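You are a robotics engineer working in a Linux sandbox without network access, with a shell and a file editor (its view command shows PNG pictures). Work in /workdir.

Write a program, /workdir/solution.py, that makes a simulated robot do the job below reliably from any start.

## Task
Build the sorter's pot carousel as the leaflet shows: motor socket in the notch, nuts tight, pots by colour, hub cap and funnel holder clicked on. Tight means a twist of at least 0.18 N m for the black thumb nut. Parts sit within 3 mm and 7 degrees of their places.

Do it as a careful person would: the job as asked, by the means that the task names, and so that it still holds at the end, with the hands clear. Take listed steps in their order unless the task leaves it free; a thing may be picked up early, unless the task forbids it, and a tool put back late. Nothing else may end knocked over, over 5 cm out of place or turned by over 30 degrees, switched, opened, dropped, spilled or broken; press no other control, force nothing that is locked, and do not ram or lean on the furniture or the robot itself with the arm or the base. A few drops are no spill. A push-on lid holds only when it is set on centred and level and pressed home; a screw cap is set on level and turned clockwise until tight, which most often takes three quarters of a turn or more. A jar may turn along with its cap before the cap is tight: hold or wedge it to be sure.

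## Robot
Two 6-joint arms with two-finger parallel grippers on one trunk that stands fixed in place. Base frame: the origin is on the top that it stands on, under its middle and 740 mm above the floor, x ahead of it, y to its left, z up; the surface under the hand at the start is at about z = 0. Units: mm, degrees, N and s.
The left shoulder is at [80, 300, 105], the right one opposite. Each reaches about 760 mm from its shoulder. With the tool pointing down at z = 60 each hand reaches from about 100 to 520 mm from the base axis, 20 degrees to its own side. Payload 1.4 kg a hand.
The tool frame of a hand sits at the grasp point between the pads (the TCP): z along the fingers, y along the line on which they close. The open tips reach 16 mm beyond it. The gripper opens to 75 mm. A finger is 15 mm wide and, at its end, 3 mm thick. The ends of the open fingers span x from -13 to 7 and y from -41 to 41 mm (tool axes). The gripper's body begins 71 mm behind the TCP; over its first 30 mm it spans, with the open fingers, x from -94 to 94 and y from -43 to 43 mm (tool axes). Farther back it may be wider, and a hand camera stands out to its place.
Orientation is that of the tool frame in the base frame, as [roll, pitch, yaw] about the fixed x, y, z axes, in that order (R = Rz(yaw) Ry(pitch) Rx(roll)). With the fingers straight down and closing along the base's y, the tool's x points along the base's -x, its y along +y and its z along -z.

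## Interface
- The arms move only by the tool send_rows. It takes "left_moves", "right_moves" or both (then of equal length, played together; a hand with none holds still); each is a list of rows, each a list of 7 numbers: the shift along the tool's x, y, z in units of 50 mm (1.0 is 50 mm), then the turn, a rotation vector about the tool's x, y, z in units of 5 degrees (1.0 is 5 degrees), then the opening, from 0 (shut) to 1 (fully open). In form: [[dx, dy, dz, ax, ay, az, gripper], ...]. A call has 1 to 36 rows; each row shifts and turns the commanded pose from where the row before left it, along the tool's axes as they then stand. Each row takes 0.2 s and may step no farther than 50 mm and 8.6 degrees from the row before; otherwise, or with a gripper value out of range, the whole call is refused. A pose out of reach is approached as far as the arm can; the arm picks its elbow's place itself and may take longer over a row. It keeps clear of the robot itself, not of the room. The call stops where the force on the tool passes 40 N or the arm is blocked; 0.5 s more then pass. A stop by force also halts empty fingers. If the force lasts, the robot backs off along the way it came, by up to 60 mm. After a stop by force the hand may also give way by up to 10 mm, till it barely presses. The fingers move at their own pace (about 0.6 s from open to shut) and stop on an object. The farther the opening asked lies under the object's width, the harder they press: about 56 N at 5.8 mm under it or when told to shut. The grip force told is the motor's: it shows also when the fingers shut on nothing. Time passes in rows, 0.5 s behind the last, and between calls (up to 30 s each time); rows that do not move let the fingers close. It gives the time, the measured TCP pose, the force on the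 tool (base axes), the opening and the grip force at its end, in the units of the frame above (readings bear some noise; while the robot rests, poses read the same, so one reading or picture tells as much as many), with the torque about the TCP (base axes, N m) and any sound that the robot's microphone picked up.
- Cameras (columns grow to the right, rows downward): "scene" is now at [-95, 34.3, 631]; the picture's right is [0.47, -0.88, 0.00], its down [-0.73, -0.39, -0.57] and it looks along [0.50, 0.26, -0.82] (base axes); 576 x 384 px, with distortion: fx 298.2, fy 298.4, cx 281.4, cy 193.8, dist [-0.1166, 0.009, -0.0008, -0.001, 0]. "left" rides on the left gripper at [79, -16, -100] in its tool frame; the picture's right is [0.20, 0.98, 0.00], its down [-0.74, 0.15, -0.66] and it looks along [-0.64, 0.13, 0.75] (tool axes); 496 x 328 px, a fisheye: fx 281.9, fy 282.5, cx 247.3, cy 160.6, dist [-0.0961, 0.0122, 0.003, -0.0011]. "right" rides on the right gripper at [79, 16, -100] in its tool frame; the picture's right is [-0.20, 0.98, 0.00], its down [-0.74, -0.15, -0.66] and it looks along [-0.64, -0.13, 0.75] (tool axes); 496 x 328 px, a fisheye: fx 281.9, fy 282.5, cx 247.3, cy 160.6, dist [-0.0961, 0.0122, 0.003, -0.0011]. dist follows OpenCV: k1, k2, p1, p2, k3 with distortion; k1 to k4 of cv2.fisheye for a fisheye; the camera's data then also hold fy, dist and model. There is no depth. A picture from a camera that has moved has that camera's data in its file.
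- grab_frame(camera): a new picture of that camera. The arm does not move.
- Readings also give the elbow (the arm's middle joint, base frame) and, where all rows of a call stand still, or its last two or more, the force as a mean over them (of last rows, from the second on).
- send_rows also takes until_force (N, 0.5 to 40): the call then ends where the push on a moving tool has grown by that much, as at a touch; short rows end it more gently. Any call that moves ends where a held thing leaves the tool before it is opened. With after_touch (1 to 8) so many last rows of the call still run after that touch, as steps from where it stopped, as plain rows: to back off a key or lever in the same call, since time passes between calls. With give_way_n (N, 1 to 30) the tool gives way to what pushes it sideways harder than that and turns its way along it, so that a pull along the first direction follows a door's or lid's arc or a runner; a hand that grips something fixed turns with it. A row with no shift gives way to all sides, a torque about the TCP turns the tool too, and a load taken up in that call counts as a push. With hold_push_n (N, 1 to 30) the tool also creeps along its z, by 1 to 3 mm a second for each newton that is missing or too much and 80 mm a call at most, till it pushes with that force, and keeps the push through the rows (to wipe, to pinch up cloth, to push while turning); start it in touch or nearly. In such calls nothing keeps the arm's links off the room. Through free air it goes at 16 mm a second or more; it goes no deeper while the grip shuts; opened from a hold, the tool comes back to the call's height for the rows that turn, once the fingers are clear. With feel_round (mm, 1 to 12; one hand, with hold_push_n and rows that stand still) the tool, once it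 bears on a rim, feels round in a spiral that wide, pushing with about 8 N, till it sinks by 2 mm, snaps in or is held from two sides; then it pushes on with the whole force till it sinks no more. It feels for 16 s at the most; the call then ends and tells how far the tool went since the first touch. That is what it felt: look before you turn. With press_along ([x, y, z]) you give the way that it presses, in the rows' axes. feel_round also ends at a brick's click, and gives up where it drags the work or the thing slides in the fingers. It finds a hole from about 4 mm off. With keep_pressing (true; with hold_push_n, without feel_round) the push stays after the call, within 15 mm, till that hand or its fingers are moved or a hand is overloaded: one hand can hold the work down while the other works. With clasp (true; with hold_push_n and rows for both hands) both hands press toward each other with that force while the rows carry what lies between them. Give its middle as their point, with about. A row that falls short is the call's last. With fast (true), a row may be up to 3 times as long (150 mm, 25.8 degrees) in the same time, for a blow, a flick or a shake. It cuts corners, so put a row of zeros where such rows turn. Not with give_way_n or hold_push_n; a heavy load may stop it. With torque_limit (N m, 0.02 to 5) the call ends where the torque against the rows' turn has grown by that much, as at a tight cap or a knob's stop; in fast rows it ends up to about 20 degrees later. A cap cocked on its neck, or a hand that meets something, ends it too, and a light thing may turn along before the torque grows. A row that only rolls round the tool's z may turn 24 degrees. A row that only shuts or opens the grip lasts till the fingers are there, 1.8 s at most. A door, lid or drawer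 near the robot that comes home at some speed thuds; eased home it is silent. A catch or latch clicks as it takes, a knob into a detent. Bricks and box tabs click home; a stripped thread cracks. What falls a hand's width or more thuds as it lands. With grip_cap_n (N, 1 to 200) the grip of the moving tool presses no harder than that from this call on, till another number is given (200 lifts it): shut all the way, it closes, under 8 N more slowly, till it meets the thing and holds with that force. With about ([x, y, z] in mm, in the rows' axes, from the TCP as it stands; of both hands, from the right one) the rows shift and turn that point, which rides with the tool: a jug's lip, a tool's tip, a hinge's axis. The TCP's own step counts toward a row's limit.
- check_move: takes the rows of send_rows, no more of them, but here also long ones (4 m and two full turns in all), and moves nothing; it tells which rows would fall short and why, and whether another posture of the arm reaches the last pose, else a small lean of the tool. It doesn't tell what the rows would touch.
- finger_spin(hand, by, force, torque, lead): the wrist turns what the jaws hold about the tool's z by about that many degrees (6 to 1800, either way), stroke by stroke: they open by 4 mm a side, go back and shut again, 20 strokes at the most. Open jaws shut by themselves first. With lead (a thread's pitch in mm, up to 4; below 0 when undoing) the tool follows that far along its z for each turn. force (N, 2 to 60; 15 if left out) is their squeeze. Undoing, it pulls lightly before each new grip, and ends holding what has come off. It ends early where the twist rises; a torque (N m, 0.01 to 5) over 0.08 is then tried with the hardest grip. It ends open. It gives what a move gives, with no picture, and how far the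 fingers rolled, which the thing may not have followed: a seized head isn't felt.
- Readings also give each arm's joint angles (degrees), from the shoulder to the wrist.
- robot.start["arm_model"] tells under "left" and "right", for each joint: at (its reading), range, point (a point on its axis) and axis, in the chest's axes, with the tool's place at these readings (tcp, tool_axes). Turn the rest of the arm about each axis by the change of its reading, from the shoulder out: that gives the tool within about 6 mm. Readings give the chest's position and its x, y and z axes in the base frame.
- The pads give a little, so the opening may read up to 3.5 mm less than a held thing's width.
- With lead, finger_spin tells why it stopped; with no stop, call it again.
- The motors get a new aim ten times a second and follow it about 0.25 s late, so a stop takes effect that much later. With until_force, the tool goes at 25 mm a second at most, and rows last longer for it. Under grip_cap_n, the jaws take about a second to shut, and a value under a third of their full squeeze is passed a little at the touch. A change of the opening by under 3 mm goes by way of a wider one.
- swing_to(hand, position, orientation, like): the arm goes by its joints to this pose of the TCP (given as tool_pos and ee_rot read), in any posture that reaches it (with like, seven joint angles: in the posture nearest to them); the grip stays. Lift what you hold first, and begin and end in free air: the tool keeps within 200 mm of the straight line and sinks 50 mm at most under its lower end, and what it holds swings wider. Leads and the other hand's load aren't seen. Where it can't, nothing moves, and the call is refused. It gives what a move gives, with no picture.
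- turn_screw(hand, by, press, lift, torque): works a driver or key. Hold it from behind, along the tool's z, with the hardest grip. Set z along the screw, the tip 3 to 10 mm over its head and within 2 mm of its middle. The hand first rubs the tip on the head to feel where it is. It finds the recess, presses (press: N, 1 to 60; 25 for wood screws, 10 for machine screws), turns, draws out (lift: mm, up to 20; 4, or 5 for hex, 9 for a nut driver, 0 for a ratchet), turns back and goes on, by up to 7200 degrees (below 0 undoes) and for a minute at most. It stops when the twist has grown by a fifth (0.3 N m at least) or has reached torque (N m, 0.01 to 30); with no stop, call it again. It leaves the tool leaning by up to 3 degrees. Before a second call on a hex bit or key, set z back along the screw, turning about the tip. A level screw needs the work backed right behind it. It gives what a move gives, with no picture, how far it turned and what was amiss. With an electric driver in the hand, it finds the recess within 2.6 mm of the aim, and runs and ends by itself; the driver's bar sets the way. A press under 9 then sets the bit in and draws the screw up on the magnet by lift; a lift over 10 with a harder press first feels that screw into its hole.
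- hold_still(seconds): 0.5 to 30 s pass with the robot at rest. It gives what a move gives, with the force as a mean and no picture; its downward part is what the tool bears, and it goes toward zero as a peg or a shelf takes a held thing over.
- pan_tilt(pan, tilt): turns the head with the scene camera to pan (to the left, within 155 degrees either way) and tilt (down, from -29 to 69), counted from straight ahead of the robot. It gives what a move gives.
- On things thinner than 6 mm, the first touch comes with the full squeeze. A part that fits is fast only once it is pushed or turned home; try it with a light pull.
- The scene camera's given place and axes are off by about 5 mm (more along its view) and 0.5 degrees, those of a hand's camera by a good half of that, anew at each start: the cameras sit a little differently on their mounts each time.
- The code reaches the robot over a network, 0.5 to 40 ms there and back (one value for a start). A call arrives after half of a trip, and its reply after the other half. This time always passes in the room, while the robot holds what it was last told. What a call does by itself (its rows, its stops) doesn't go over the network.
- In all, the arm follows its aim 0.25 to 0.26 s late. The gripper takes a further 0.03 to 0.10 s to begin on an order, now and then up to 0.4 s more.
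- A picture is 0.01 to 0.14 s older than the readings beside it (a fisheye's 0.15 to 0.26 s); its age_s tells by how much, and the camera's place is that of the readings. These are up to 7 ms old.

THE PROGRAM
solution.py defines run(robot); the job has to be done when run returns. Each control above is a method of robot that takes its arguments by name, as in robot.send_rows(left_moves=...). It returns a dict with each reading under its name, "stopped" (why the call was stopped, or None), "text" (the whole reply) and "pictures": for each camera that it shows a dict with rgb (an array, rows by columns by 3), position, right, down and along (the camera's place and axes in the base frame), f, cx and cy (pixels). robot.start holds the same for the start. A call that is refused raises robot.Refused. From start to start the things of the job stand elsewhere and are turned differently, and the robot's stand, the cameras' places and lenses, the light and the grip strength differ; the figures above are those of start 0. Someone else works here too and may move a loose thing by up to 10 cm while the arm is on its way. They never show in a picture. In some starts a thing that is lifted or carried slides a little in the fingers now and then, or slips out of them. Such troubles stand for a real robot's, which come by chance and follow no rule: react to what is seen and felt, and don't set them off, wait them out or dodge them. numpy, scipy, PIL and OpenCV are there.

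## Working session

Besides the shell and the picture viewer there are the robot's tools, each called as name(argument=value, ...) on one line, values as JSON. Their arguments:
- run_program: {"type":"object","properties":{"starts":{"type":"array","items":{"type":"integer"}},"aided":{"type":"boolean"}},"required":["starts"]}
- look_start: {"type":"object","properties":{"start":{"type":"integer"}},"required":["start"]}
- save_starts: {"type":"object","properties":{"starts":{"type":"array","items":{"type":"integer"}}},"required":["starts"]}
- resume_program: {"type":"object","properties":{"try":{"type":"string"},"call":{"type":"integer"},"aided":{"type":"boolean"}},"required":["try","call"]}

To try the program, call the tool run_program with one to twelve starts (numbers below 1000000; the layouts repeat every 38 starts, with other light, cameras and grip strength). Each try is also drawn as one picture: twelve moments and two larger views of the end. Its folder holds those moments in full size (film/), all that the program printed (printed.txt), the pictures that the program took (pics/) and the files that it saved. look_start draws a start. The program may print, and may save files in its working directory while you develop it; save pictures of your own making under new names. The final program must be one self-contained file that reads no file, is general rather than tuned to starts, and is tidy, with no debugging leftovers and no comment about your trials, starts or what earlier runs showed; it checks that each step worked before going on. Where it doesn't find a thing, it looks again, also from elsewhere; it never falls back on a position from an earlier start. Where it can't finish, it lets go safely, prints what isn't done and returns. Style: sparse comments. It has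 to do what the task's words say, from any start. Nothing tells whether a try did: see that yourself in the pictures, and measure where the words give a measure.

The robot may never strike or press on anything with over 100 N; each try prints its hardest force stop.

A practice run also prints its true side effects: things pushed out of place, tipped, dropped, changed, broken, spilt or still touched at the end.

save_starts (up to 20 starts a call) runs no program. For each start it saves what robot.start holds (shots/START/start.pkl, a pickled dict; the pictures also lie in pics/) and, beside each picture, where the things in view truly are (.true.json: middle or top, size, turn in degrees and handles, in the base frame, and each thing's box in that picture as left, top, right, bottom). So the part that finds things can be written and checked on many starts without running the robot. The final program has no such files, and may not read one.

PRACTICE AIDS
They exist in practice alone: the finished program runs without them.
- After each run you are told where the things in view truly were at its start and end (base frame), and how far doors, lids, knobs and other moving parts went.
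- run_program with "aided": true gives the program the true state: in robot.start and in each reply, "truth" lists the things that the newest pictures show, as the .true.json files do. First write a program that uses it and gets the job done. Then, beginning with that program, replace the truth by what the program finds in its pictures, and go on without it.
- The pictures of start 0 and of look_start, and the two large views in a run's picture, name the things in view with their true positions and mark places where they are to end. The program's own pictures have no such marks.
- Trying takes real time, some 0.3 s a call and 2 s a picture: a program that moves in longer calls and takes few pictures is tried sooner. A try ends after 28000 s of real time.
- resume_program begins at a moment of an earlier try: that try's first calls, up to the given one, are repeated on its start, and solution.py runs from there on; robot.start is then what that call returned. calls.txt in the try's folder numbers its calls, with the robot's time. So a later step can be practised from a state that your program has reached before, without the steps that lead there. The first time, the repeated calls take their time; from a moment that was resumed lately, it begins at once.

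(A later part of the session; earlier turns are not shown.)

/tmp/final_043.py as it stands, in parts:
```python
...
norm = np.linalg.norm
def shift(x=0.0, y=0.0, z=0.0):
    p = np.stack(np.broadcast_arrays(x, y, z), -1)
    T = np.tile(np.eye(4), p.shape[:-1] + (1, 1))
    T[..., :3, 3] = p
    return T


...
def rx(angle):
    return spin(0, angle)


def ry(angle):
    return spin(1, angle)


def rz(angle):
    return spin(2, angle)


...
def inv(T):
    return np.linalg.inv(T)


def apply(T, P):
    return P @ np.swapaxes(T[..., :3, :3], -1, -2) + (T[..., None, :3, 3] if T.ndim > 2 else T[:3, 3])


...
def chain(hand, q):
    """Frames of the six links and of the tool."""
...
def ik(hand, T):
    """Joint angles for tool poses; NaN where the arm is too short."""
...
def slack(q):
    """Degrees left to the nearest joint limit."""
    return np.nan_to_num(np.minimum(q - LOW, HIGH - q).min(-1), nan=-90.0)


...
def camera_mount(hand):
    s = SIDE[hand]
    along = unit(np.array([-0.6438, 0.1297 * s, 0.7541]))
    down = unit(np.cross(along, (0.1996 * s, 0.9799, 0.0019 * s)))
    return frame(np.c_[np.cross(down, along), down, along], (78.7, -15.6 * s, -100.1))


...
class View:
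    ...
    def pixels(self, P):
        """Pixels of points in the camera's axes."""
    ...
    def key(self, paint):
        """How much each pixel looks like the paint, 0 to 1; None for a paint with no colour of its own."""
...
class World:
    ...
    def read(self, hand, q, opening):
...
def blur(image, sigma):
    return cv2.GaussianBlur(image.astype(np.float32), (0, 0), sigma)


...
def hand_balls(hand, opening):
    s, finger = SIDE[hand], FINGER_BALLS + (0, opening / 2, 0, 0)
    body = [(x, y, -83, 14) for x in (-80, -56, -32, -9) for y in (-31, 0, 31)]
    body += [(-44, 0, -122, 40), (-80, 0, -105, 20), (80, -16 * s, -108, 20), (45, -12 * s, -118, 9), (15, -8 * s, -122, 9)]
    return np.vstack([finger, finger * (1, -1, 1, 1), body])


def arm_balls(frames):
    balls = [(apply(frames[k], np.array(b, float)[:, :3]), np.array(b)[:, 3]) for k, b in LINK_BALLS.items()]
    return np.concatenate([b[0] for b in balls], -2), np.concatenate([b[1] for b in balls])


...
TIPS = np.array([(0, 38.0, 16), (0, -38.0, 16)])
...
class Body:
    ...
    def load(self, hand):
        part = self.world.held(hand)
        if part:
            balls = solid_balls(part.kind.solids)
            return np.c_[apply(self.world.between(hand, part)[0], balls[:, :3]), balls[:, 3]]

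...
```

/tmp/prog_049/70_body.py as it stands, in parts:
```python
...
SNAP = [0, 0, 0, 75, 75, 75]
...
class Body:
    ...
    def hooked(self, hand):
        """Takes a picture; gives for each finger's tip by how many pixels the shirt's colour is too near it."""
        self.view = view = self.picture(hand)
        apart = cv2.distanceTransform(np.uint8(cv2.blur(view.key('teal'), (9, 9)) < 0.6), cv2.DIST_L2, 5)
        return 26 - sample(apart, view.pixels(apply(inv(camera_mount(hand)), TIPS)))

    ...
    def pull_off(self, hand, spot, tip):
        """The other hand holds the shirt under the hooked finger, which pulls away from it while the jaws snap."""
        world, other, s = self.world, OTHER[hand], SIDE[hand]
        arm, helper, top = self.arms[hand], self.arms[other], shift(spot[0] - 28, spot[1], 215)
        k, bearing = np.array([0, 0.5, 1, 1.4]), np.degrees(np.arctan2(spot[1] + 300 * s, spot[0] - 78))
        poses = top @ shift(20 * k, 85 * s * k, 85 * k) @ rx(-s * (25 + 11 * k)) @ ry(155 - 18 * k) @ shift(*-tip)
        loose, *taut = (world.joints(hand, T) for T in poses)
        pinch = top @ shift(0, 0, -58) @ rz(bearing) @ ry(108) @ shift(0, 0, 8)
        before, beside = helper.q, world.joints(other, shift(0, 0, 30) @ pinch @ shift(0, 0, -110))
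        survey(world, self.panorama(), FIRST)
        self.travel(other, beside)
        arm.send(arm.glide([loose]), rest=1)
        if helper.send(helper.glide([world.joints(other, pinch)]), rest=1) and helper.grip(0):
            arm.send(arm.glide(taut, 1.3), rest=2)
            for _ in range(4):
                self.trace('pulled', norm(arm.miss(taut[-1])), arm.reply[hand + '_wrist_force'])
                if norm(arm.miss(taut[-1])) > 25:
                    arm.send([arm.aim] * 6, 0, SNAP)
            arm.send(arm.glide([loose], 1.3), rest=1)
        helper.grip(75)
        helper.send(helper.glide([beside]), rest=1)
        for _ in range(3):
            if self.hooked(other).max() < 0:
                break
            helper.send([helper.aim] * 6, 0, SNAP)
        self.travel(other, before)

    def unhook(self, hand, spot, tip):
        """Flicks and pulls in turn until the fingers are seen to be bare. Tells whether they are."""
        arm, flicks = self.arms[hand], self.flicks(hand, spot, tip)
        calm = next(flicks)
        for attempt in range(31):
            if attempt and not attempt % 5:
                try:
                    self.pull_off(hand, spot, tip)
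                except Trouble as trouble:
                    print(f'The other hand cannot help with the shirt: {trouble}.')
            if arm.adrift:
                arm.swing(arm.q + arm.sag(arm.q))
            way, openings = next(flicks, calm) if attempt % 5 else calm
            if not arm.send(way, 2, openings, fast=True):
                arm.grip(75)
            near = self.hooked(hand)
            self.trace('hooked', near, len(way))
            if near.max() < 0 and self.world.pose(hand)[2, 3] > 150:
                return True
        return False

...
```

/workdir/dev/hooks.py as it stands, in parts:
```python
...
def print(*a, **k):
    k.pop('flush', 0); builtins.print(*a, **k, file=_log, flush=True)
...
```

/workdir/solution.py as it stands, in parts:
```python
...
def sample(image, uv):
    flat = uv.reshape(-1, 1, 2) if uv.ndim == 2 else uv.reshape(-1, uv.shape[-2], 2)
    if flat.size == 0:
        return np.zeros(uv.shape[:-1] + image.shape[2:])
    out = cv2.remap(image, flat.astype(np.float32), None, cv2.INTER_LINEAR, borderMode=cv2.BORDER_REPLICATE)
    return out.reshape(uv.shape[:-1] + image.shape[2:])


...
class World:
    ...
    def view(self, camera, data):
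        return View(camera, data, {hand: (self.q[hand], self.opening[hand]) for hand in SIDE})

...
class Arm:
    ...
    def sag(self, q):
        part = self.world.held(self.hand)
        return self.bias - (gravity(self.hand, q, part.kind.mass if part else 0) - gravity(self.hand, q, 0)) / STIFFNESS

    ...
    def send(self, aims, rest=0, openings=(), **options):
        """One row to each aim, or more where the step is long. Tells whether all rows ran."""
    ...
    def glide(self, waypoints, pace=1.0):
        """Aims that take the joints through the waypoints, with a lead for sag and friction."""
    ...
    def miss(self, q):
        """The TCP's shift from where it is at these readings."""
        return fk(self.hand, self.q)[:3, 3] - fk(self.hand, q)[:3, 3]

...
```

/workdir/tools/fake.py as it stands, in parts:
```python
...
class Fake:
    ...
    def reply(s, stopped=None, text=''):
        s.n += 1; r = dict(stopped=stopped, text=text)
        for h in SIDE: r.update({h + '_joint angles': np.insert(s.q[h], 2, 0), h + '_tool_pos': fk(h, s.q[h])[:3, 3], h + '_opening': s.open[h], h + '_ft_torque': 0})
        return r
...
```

View /tmp/a.png

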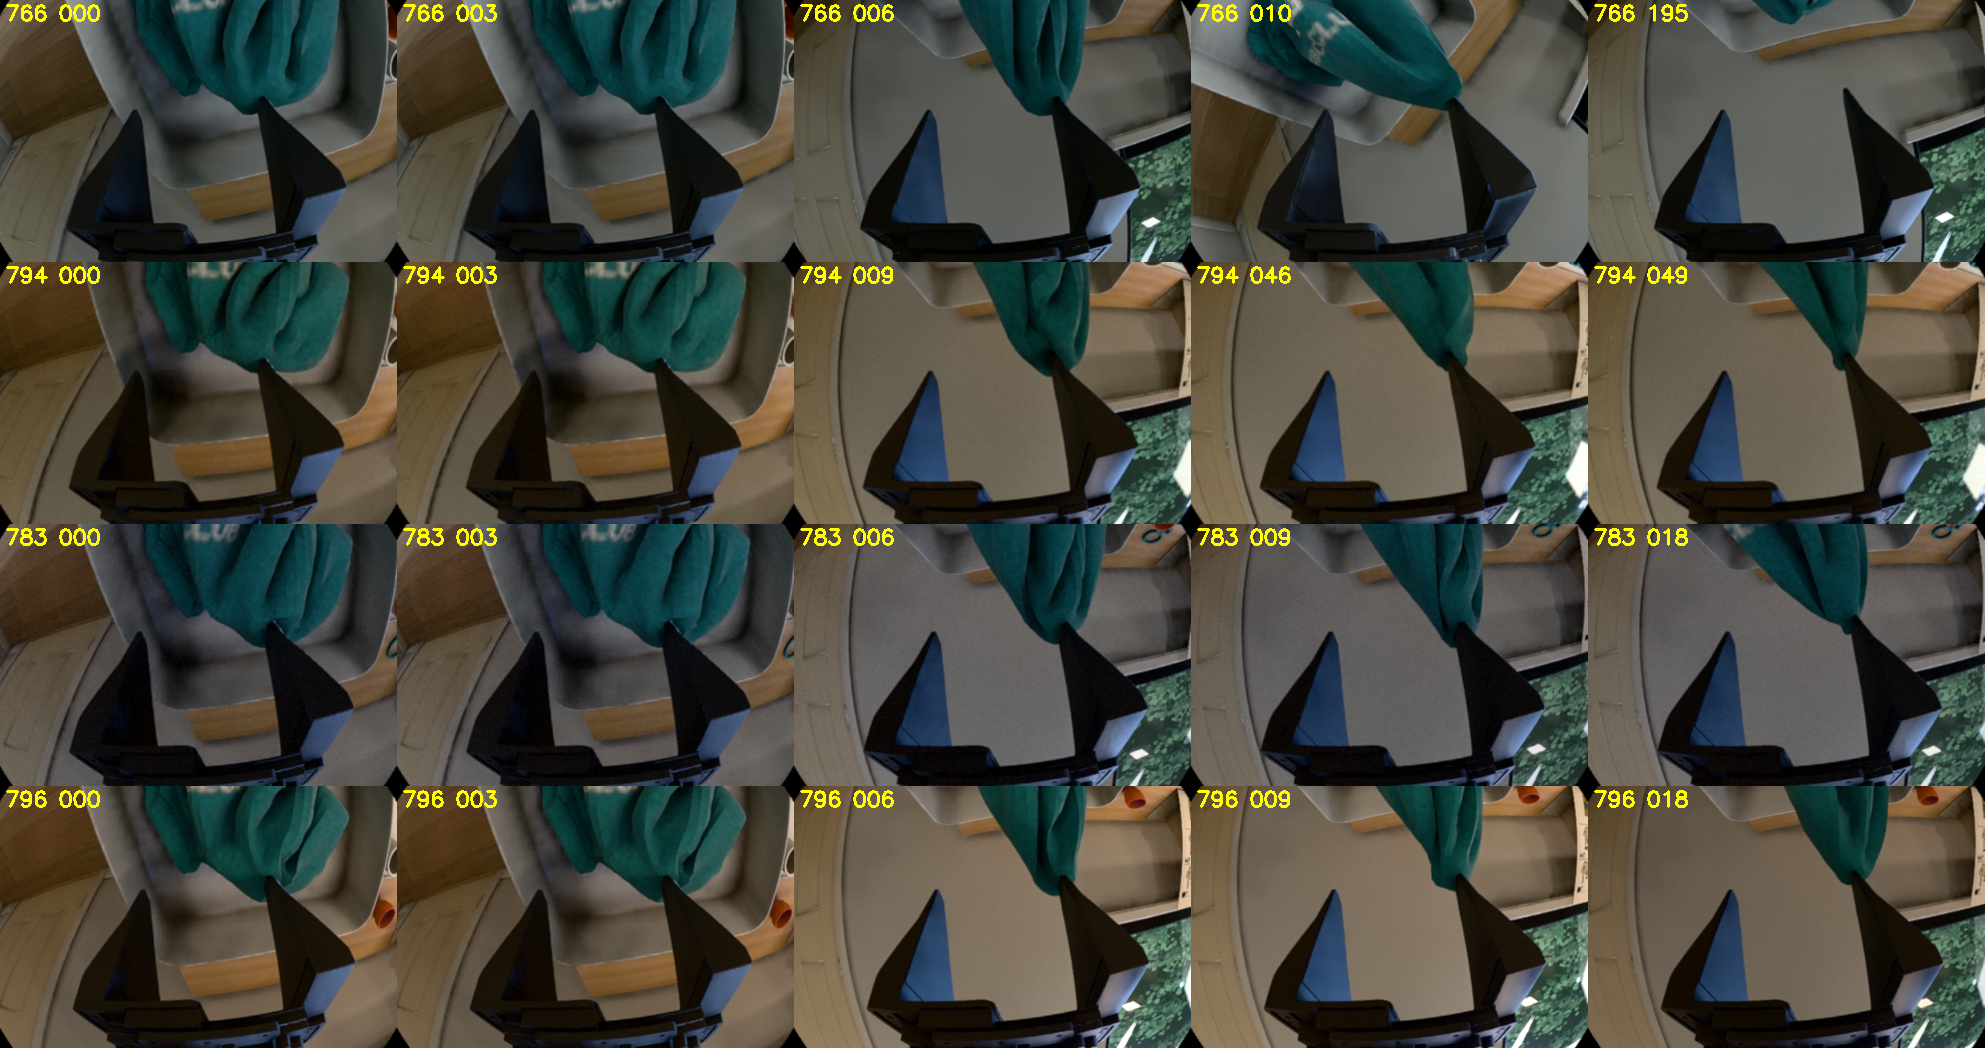

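```bash
cd /workdir; export OMP_NUM_THREADS=1 OPENBLAS_NUM_THREADS=1; for f in $(grep -l pulled runs/0[34]*/log.txt); do echo $f $(grep -E "pulled|hooked" $f | cut -d' ' -f2- | tr -d '\n' | sed 's/  */ /g' | cut -c1-520); done
cat > /tmp/h.py <<'E'
import pickle,glob,numpy as np,cv2
exec(open('/tmp/final_043.py').read())
ims=[]
for f in ['050_start766/v164.pkl','050_start766/v34.pkl','050_start783/v14.pkl','050_start785/v8.pkl']:
    d=pickle.load(open('/workdir/runs/'+f,'rb')); v=View(d['camera'],d['data'],None)
    k=cv2.blur(v.key('teal'),(9,9)); ims.append(np.vstack([v.rgb[...,::-1],np.dstack([np.uint8(255*k)]*3)]))
    print(v.pixels(apply(inv(camera_mount('right')), TIPS)))
cv2.imwrite('/tmp/a.png',np.hstack(ims))
hand,other,s='right','left',-1
for spot in [(345,-241),(365,-225),(330,-260)]:
    top=shift(spot[0]-28,spot[1],215); k=np.linspace(0,1.4,8); bearing=np.degrees(np.arctan2(spot[1]+300*s,spot[0]-78))
    poses=top@shift(20*k,85*s*k,85*k)@rx(-s*(25+11*k))@ry(155-18*k)@shift(*-TIPS[0])
    pinch=top@shift(0,0,-58)@rz(bearing)@ry(108)@shift(0,0,8)
    b=hand_balls(other,0); P=apply(pinch,b[:,:3]); a=hand_balls(hand,75)
    print([round((norm(apply(T,a[:,:3])[:,None]-P,axis=2)-a[:,3:]-b[:,3]).min()) for T in poses], ik(hand,poses).round()[[0,3,7]])
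E
python3 /tmp/h.py; python3 - <<'E'
import cv2,numpy as np
n=['783/pics/042_left','794/pics/041_left','794/pics/022_scene','783/pics/022_scene']
a=cv2.imread('/tmp/a.png')
cv2.imwrite('/tmp/a.png',np.vstack([a,np.hstack([cv2.resize(cv2.imread(f'/workdir/runs/050_start{k}.png'),(496,328)) for k in n])]))
E
```

```text
runs/041_start177/log.txt pulled 46.62 [-4.5, 17.1, -12.9]pulled 3.38 [-0.4, 1.1, -2.3]pulled 3.38 [-0.4, 1.1, -2.3]pulled 3.38 [-0.4, 1.1, -2.3]
runs/042_start1031/log.txt hooked [ 26. -83.37] 1hooked [ 26. -77.74] 14hooked [ 26. -86.53] 22hooked [ 26. -81.75] 24hooked [ 26. -82.07] 22pulled 2.12 [-1.8, 2.8, -2.7]pulled 2.12 [-1.8, 2.8, -2.7]pulled 2.12 [-1.8, 2.8, -2.7]pulled 2.12 [-1.8, 2.8, -2.7]hooked [ 5.47 -85.24] 1hooked [ 6.92 -85.73] 18hooked [ 9.31 -83.31] 14hooked [ 10.12 -83.96] 26hooked [ 5.51 -85.73] 16pulled 3.23 [-0.7, 3.2, -3.2]pulled 3.23 [-0.7, 3.2, -3.2]pulled 3.23 [-0.7, 3.2, -3.2]pulled 3.23 [-0.7, 3.2, -3.2]hooked [ -9.53 -83.96] 1
[[322.1177994  117.52044198]
 [177.44607326 141.73449095]]
[[322.1177994  117.52044198]
 [177.44607326 141.73449095]]
[[322.1177994  117.52044198]
 [177.44607326 141.73449095]]
[[322.1177994  117.52044198]
 [177.44607326 141.73449095]]
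[5, 25, 44, 63, 84, 106, 129, 152] [[-14. -14. 101.  72.  62.  -3.]
 [-30. -11.  92.  76.  49. -11.]
 [-47.  -3.  78.  81.  32. -14.]]
[5, 24, 44, 62, 83, 105, 128, 151] [[ -9. -11.  99.  69.  64.   2.]
 [-24. -10.  92.  71.  51.  -4.]
 [-41.  -5.  81.  73.  35.  -5.]]
[5, 25, 45, 63, 84, 106, 129, 152] [[-19. -15. 101.  75.  60.  -9.]
 [-36. -10.  91.  82.  46. -19.]
 [-52.   0.  74.  90.  30. -24.]]
```

View /tmp/a.png

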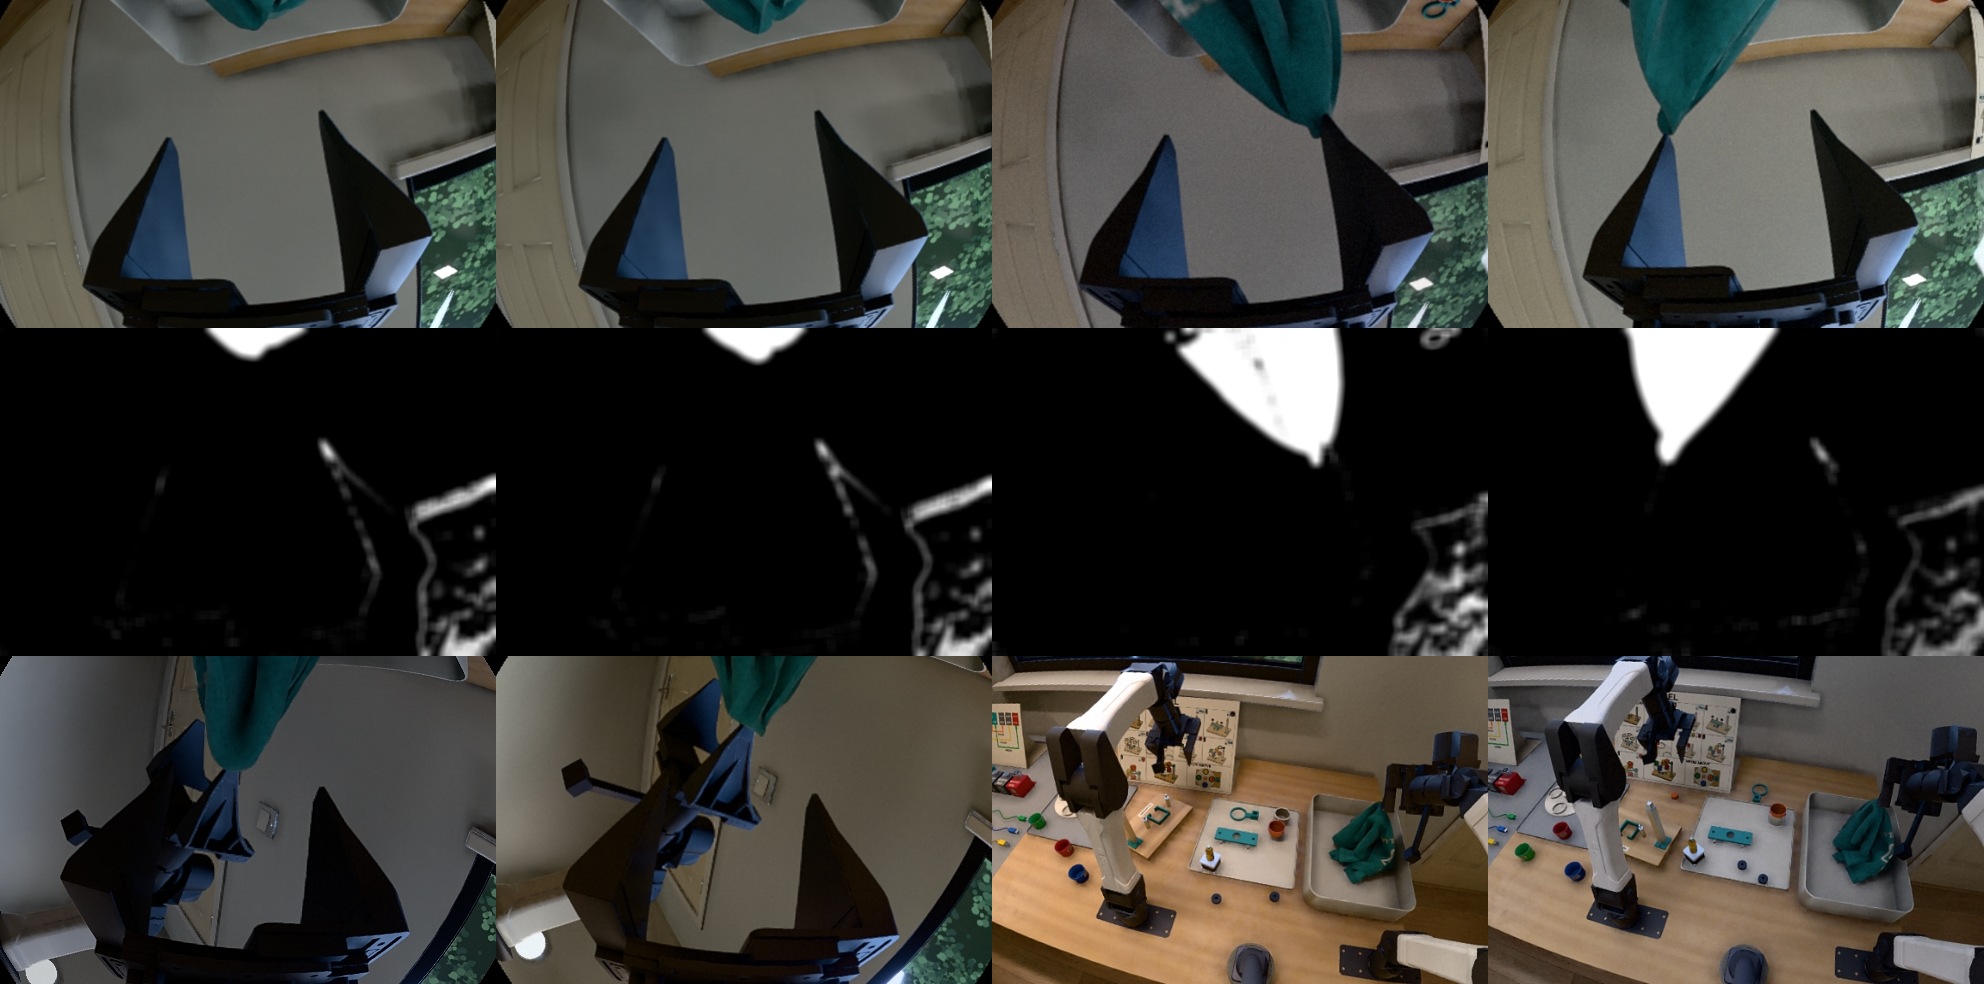

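```bash
cd /workdir; export OMP_NUM_THREADS=1 OPENBLAS_NUM_THREADS=1; cat > /tmp/h.py <<'E'
import pickle,glob,numpy as np,cv2
exec(open('/tmp/final_043.py').read())
hand,other,s='right','left',-1; spot=(350,-240)
for r0,dr,drop,lean in [(25,11,58,108),(33,5,58,108),(25,11,72,108),(33,5,70,108),(25,11,58,98),(33,5,66,100),(25,11,66,100)]:
    top=shift(spot[0]-28,spot[1],215); k=np.array([0,.15,.5,1,1.4,1.6]); bearing=np.degrees(np.arctan2(spot[1]+300*s,spot[0]-78))
    poses=top@shift(20*k,85*s*k,85*k)@rx(-s*(r0+dr*k))@ry(155-18*k)@shift(*-TIPS[0])
    pinch=top@shift(0,0,-drop)@rz(bearing)@ry(lean)@shift(0,0,8)
    b=hand_balls(other,0); P=apply(pinch,b[:,:3]); a=hand_balls(hand,75)
    D=[(norm(apply(T,a[:,:3])[:,None]-P,axis=2)-a[:,3:]-b[:,3]) for T in poses]; i,j=np.unravel_index(D[0].argmin(),D[0].shape)
    q=ik(other,pinch); A,r=arm_balls(chain(other,q))
    print(r0,drop,lean,[round(d.min()) for d in D],a[i].round(),b[j].round(),slack(ik(hand,poses)).round(),q.round(),slack(q).round(),'low',(P[:,2]-b[:,3]).min().round(),(A[:,2]-r).min().round())
E
python3 /tmp/h.py; sed -n '/def joints/,/^$/p' prog/40_world.py
```

```text
25 58 108 [5, 19, 53, 106, 152, 175] [ 5. 39. 10.  2.] [-50. -11. -42.   8.] [17. 16. 13. 10.  8.  9.] [ 64.  29.  89. -11.  91.   0.] 77.0 low 92.0 124.0
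33 58 108 [5, 19, 53, 106, 152, 175] [ 5. 39. 14.  2.] [-50. -11. -42.   8.] [17. 16. 13. 10.  8.  9.] [ 64.  29.  89. -11.  91.   0.] 77.0 low 92.0 124.0
25 72 108 [10, 24, 56, 112, 159, 183] [ 5. 39. 14.  2.] [-50. -11. -42.   8.] [17. 16. 13. 10.  8.  9.] [ 64.  30.  91. -13.  91.   0.] 75.0 low 78.0 124.0
33 70 108 [9, 24, 55, 111, 158, 182] [ 5. 39. 14.  2.] [-50. -11. -42.   8.] [17. 16. 13. 10.  8.  9.] [ 64.  30.  91. -13.  91.   0.] 75.0 low 80.0 124.0
25 58 98 [11, 29, 69, 122, 168, 192] [ 5. 39. 14.  2.] [-41.  -8. -30.   6.] [17. 16. 13. 10.  8.  9.] [ 64.  29.  99. -30.  91.   0.] 58.0 low 72.0 125.0
33 66 100 [15, 31, 67, 122, 169, 192] [ 5. 39. 14.  2.] [-50. -11. -42.   8.] [17. 16. 13. 10.  8.  9.] [ 64.  29.  99. -28.  91.   0.] 60.0 low 68.0 124.0
25 66 100 [15, 31, 68, 122, 169, 192] [ 5. 39. 14.  2.] [-50. -11. -42.   8.] [17. 16. 13. 10.  8.  9.] [ 64.  29.  99. -28.  91.   0.] 60.0 low 68.0 124.0
    def joints(self, hand, T):
        """The readings at which the tool will truly be at T."""
        q, x = ik(hand, inv(self.root(hand)) @ T), self.x.copy()
        if np.isnan(q).any():
            raise Trouble('a pose is out of reach')
        guess = q - self.errors(hand, q) @ x
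        play, fresh = self.renewed(hand, guess)
        x[play] *= np.sqrt(1 - fresh)
        return within_range(hand, q - self.errors(hand, guess) @ x)
```

```bash
cd /workdir; export OMP_NUM_THREADS=1 OPENBLAS_NUM_THREADS=1; python3 - <<'E'
def sub(f,a,b):
    s=open(f).read(); assert s.count(a)==1,(f,a,s.count(a)); open(f,'w').write(s.replace(a,b))
f='prog/70_body.py'
sub(f,'''        apart = cv2.distanceTransform(np.uint8(cv2.blur(view.key('teal'), (9, 9)) < 0.6), cv2.DIST_L2, 5)
''','''        blob = cv2.connectedComponents(np.uint8(cv2.blur(view.key('teal'), (9, 9)) > 0.6))[1]
        apart = cv2.distanceTransform(np.uint8((blob == 0) | (np.bincount(blob.ravel())[blob] < 1200)), cv2.DIST_L2, 5)
''')
sub(f,'shift(spot[0] - 28, spot[1], 215)','shift(spot[0] - 28, spot[1], 225)')
sub(f,'np.array([0, 0.5, 1, 1.4]), np.degrees','np.array([0, 0.5, 1, 1.45, 1.55, 1.65]), np.degrees')
sub(f,'pinch = top @ shift(0, 0, -58) @ rz(bearing) @ ry(108) @ shift(0, 0, 8)','pinch = top @ shift(0, 0, -66) @ rz(bearing) @ ry(104)')
sub(f,'''            arm.send(arm.glide(taut, 1.3), rest=2)
            for _ in range(4):
                self.trace('pulled', norm(arm.miss(taut[-1])), arm.reply[hand + '_wrist_force'])
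                if norm(arm.miss(taut[-1])) > 25:
                    arm.send([arm.aim] * 6, 0, SNAP)
''','''            going = arm.send(arm.glide(taut[:3], 1.3), rest=2)
            for q in np.repeat(taut[2:], 2, 0):
                self.trace('pulled', going, norm(arm.miss(arm.aim)), arm.reply[hand + '_wrist_force'])
                if going and norm(arm.miss(arm.aim)) > 25:
                    going = arm.send([q + arm.sag(q)] * 6, 0, SNAP)
''')
sub(f,'for attempt in range(31):','for attempt in range(61):')
E
./mk; cat > /tmp/h.py <<'E'
import pickle,glob,numpy as np,cv2,re
exec(open('/workdir/solution.py').read())
class J(Body):
    def __init__(s): pass
    def picture(s,c): return s.v
for run in sorted(glob.glob('/workdir/runs/050_*'))+['/workdir/runs/042_start1031']:
    out=[]
    for n,old in re.findall(r'\[(\d+)\] hooked \[ *([-\d.]+)',open(run+'/log.txt').read())[:11]:
        d=pickle.load(open(f'{run}/v{n}.pkl','rb')); j=J(); j.v=View(d['camera'],d['data'],None); out.append(f'{float(old):.0f}>{j.hooked(d["camera"]).max():.0f}')
    d=pickle.load(open(f'{run}/v2.pkl','rb')) if glob.glob(f'{run}/v2.pkl') else pickle.load(open(sorted(glob.glob(f'{run}/v?.pkl'))[1],'rb')); j.v=View(d['camera'],d['data'],None)
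    print(run[-8:],d['camera'],j.hooked(d['camera']).round(),out)
j.v.keys['teal']=np.zeros((328,496),np.float32); print(j.hooked('right'))
hand,other,s='right','left',-1; spot=(350,-240)
top=shift(spot[0]-28,spot[1],225); k=np.array([0,.5,1,1.45,1.55,1.65]); bearing=np.degrees(np.arctan2(spot[1]+300*s,spot[0]-78))
poses=top@shift(20*k,85*s*k,85*k)@rx(-s*(25+11*k))@ry(155-18*k)@shift(*-TIPS[0]); pinch=top@shift(0,0,-66)@rz(bearing)@ry(104)
b=hand_balls(other,0); P=apply(pinch,b[:,:3]); a=hand_balls(hand,75)
print([round((norm(apply(T,a[:,:3])[:,None]-P,axis=2)-a[:,3:]-b[:,3]).min()) for T in poses],slack(ik(hand,poses)).round(),(P[:,2]-b[:,3]).min().round())
E
python3 /tmp/h.py
```

```text
2322 solution.py
start762 right [ 25. -36.] ['25>25', '15>15', '16>16', '-192>-340282326356119256160033759537265639424']
start766 right [ 26. -24.] ['26>26', '26>26', '24>-69', '25>-71', '25>-67', '24>-76', '25>-77', '25>-76', '24>-78', '25>-76', '25>-80']
start783 right [ 26. -33.] ['26>26', '26>26', '26>26', '26>26', '26>26']
start785 right [ 26. -33.] ['26>26', '13>17', '-83>-83']
start794 right [ 26. -28.] ['26>26', '23>23', '25>25', '25>25', '25>25', '23>23', '24>24']
start796 right [ 26. -34.] ['26>26', '26>26', '26>26', '10>10', '26>26']
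tart1031 right [ 26. -35.] ['26>26', '26>26', '26>26', '26>26', '26>26', '5>5', '7>7', '9>9', '10>10', '6>6', '-10>-10']
[-3.4028235e+38 -3.4028233e+38]
[17, 68, 122, 174, 185, 197] [15. 11.  7.  6.  6.  6.] 88.0
```

```bash
cd /workdir; python3 - <<'E'
f='prog/70_body.py'; s=open(f).read()
a="return 26 - sample(apart, view.pixels"; assert s.count(a)==1
open(f,'w').write(s.replace(a,"return 26 - sample(np.minimum(apart, 999), view.pixels"))
E
cp -r prog /tmp/prog_051; ./mk; cp solution.py /tmp/final_051.py; ./mk hooks full; python3 tools/names.py
```

```text
2322 solution.py
2483 solution.py
unused globals: ['all_truth', 'finger_shape', 'os', 'pot_kind', 'qfine', 'resume', 'sheet', 'sys']
unused methods: []
stored, never read: ['last', 'truth']
unknown attrs: ['MORE', 'SIZE', 'min']
```

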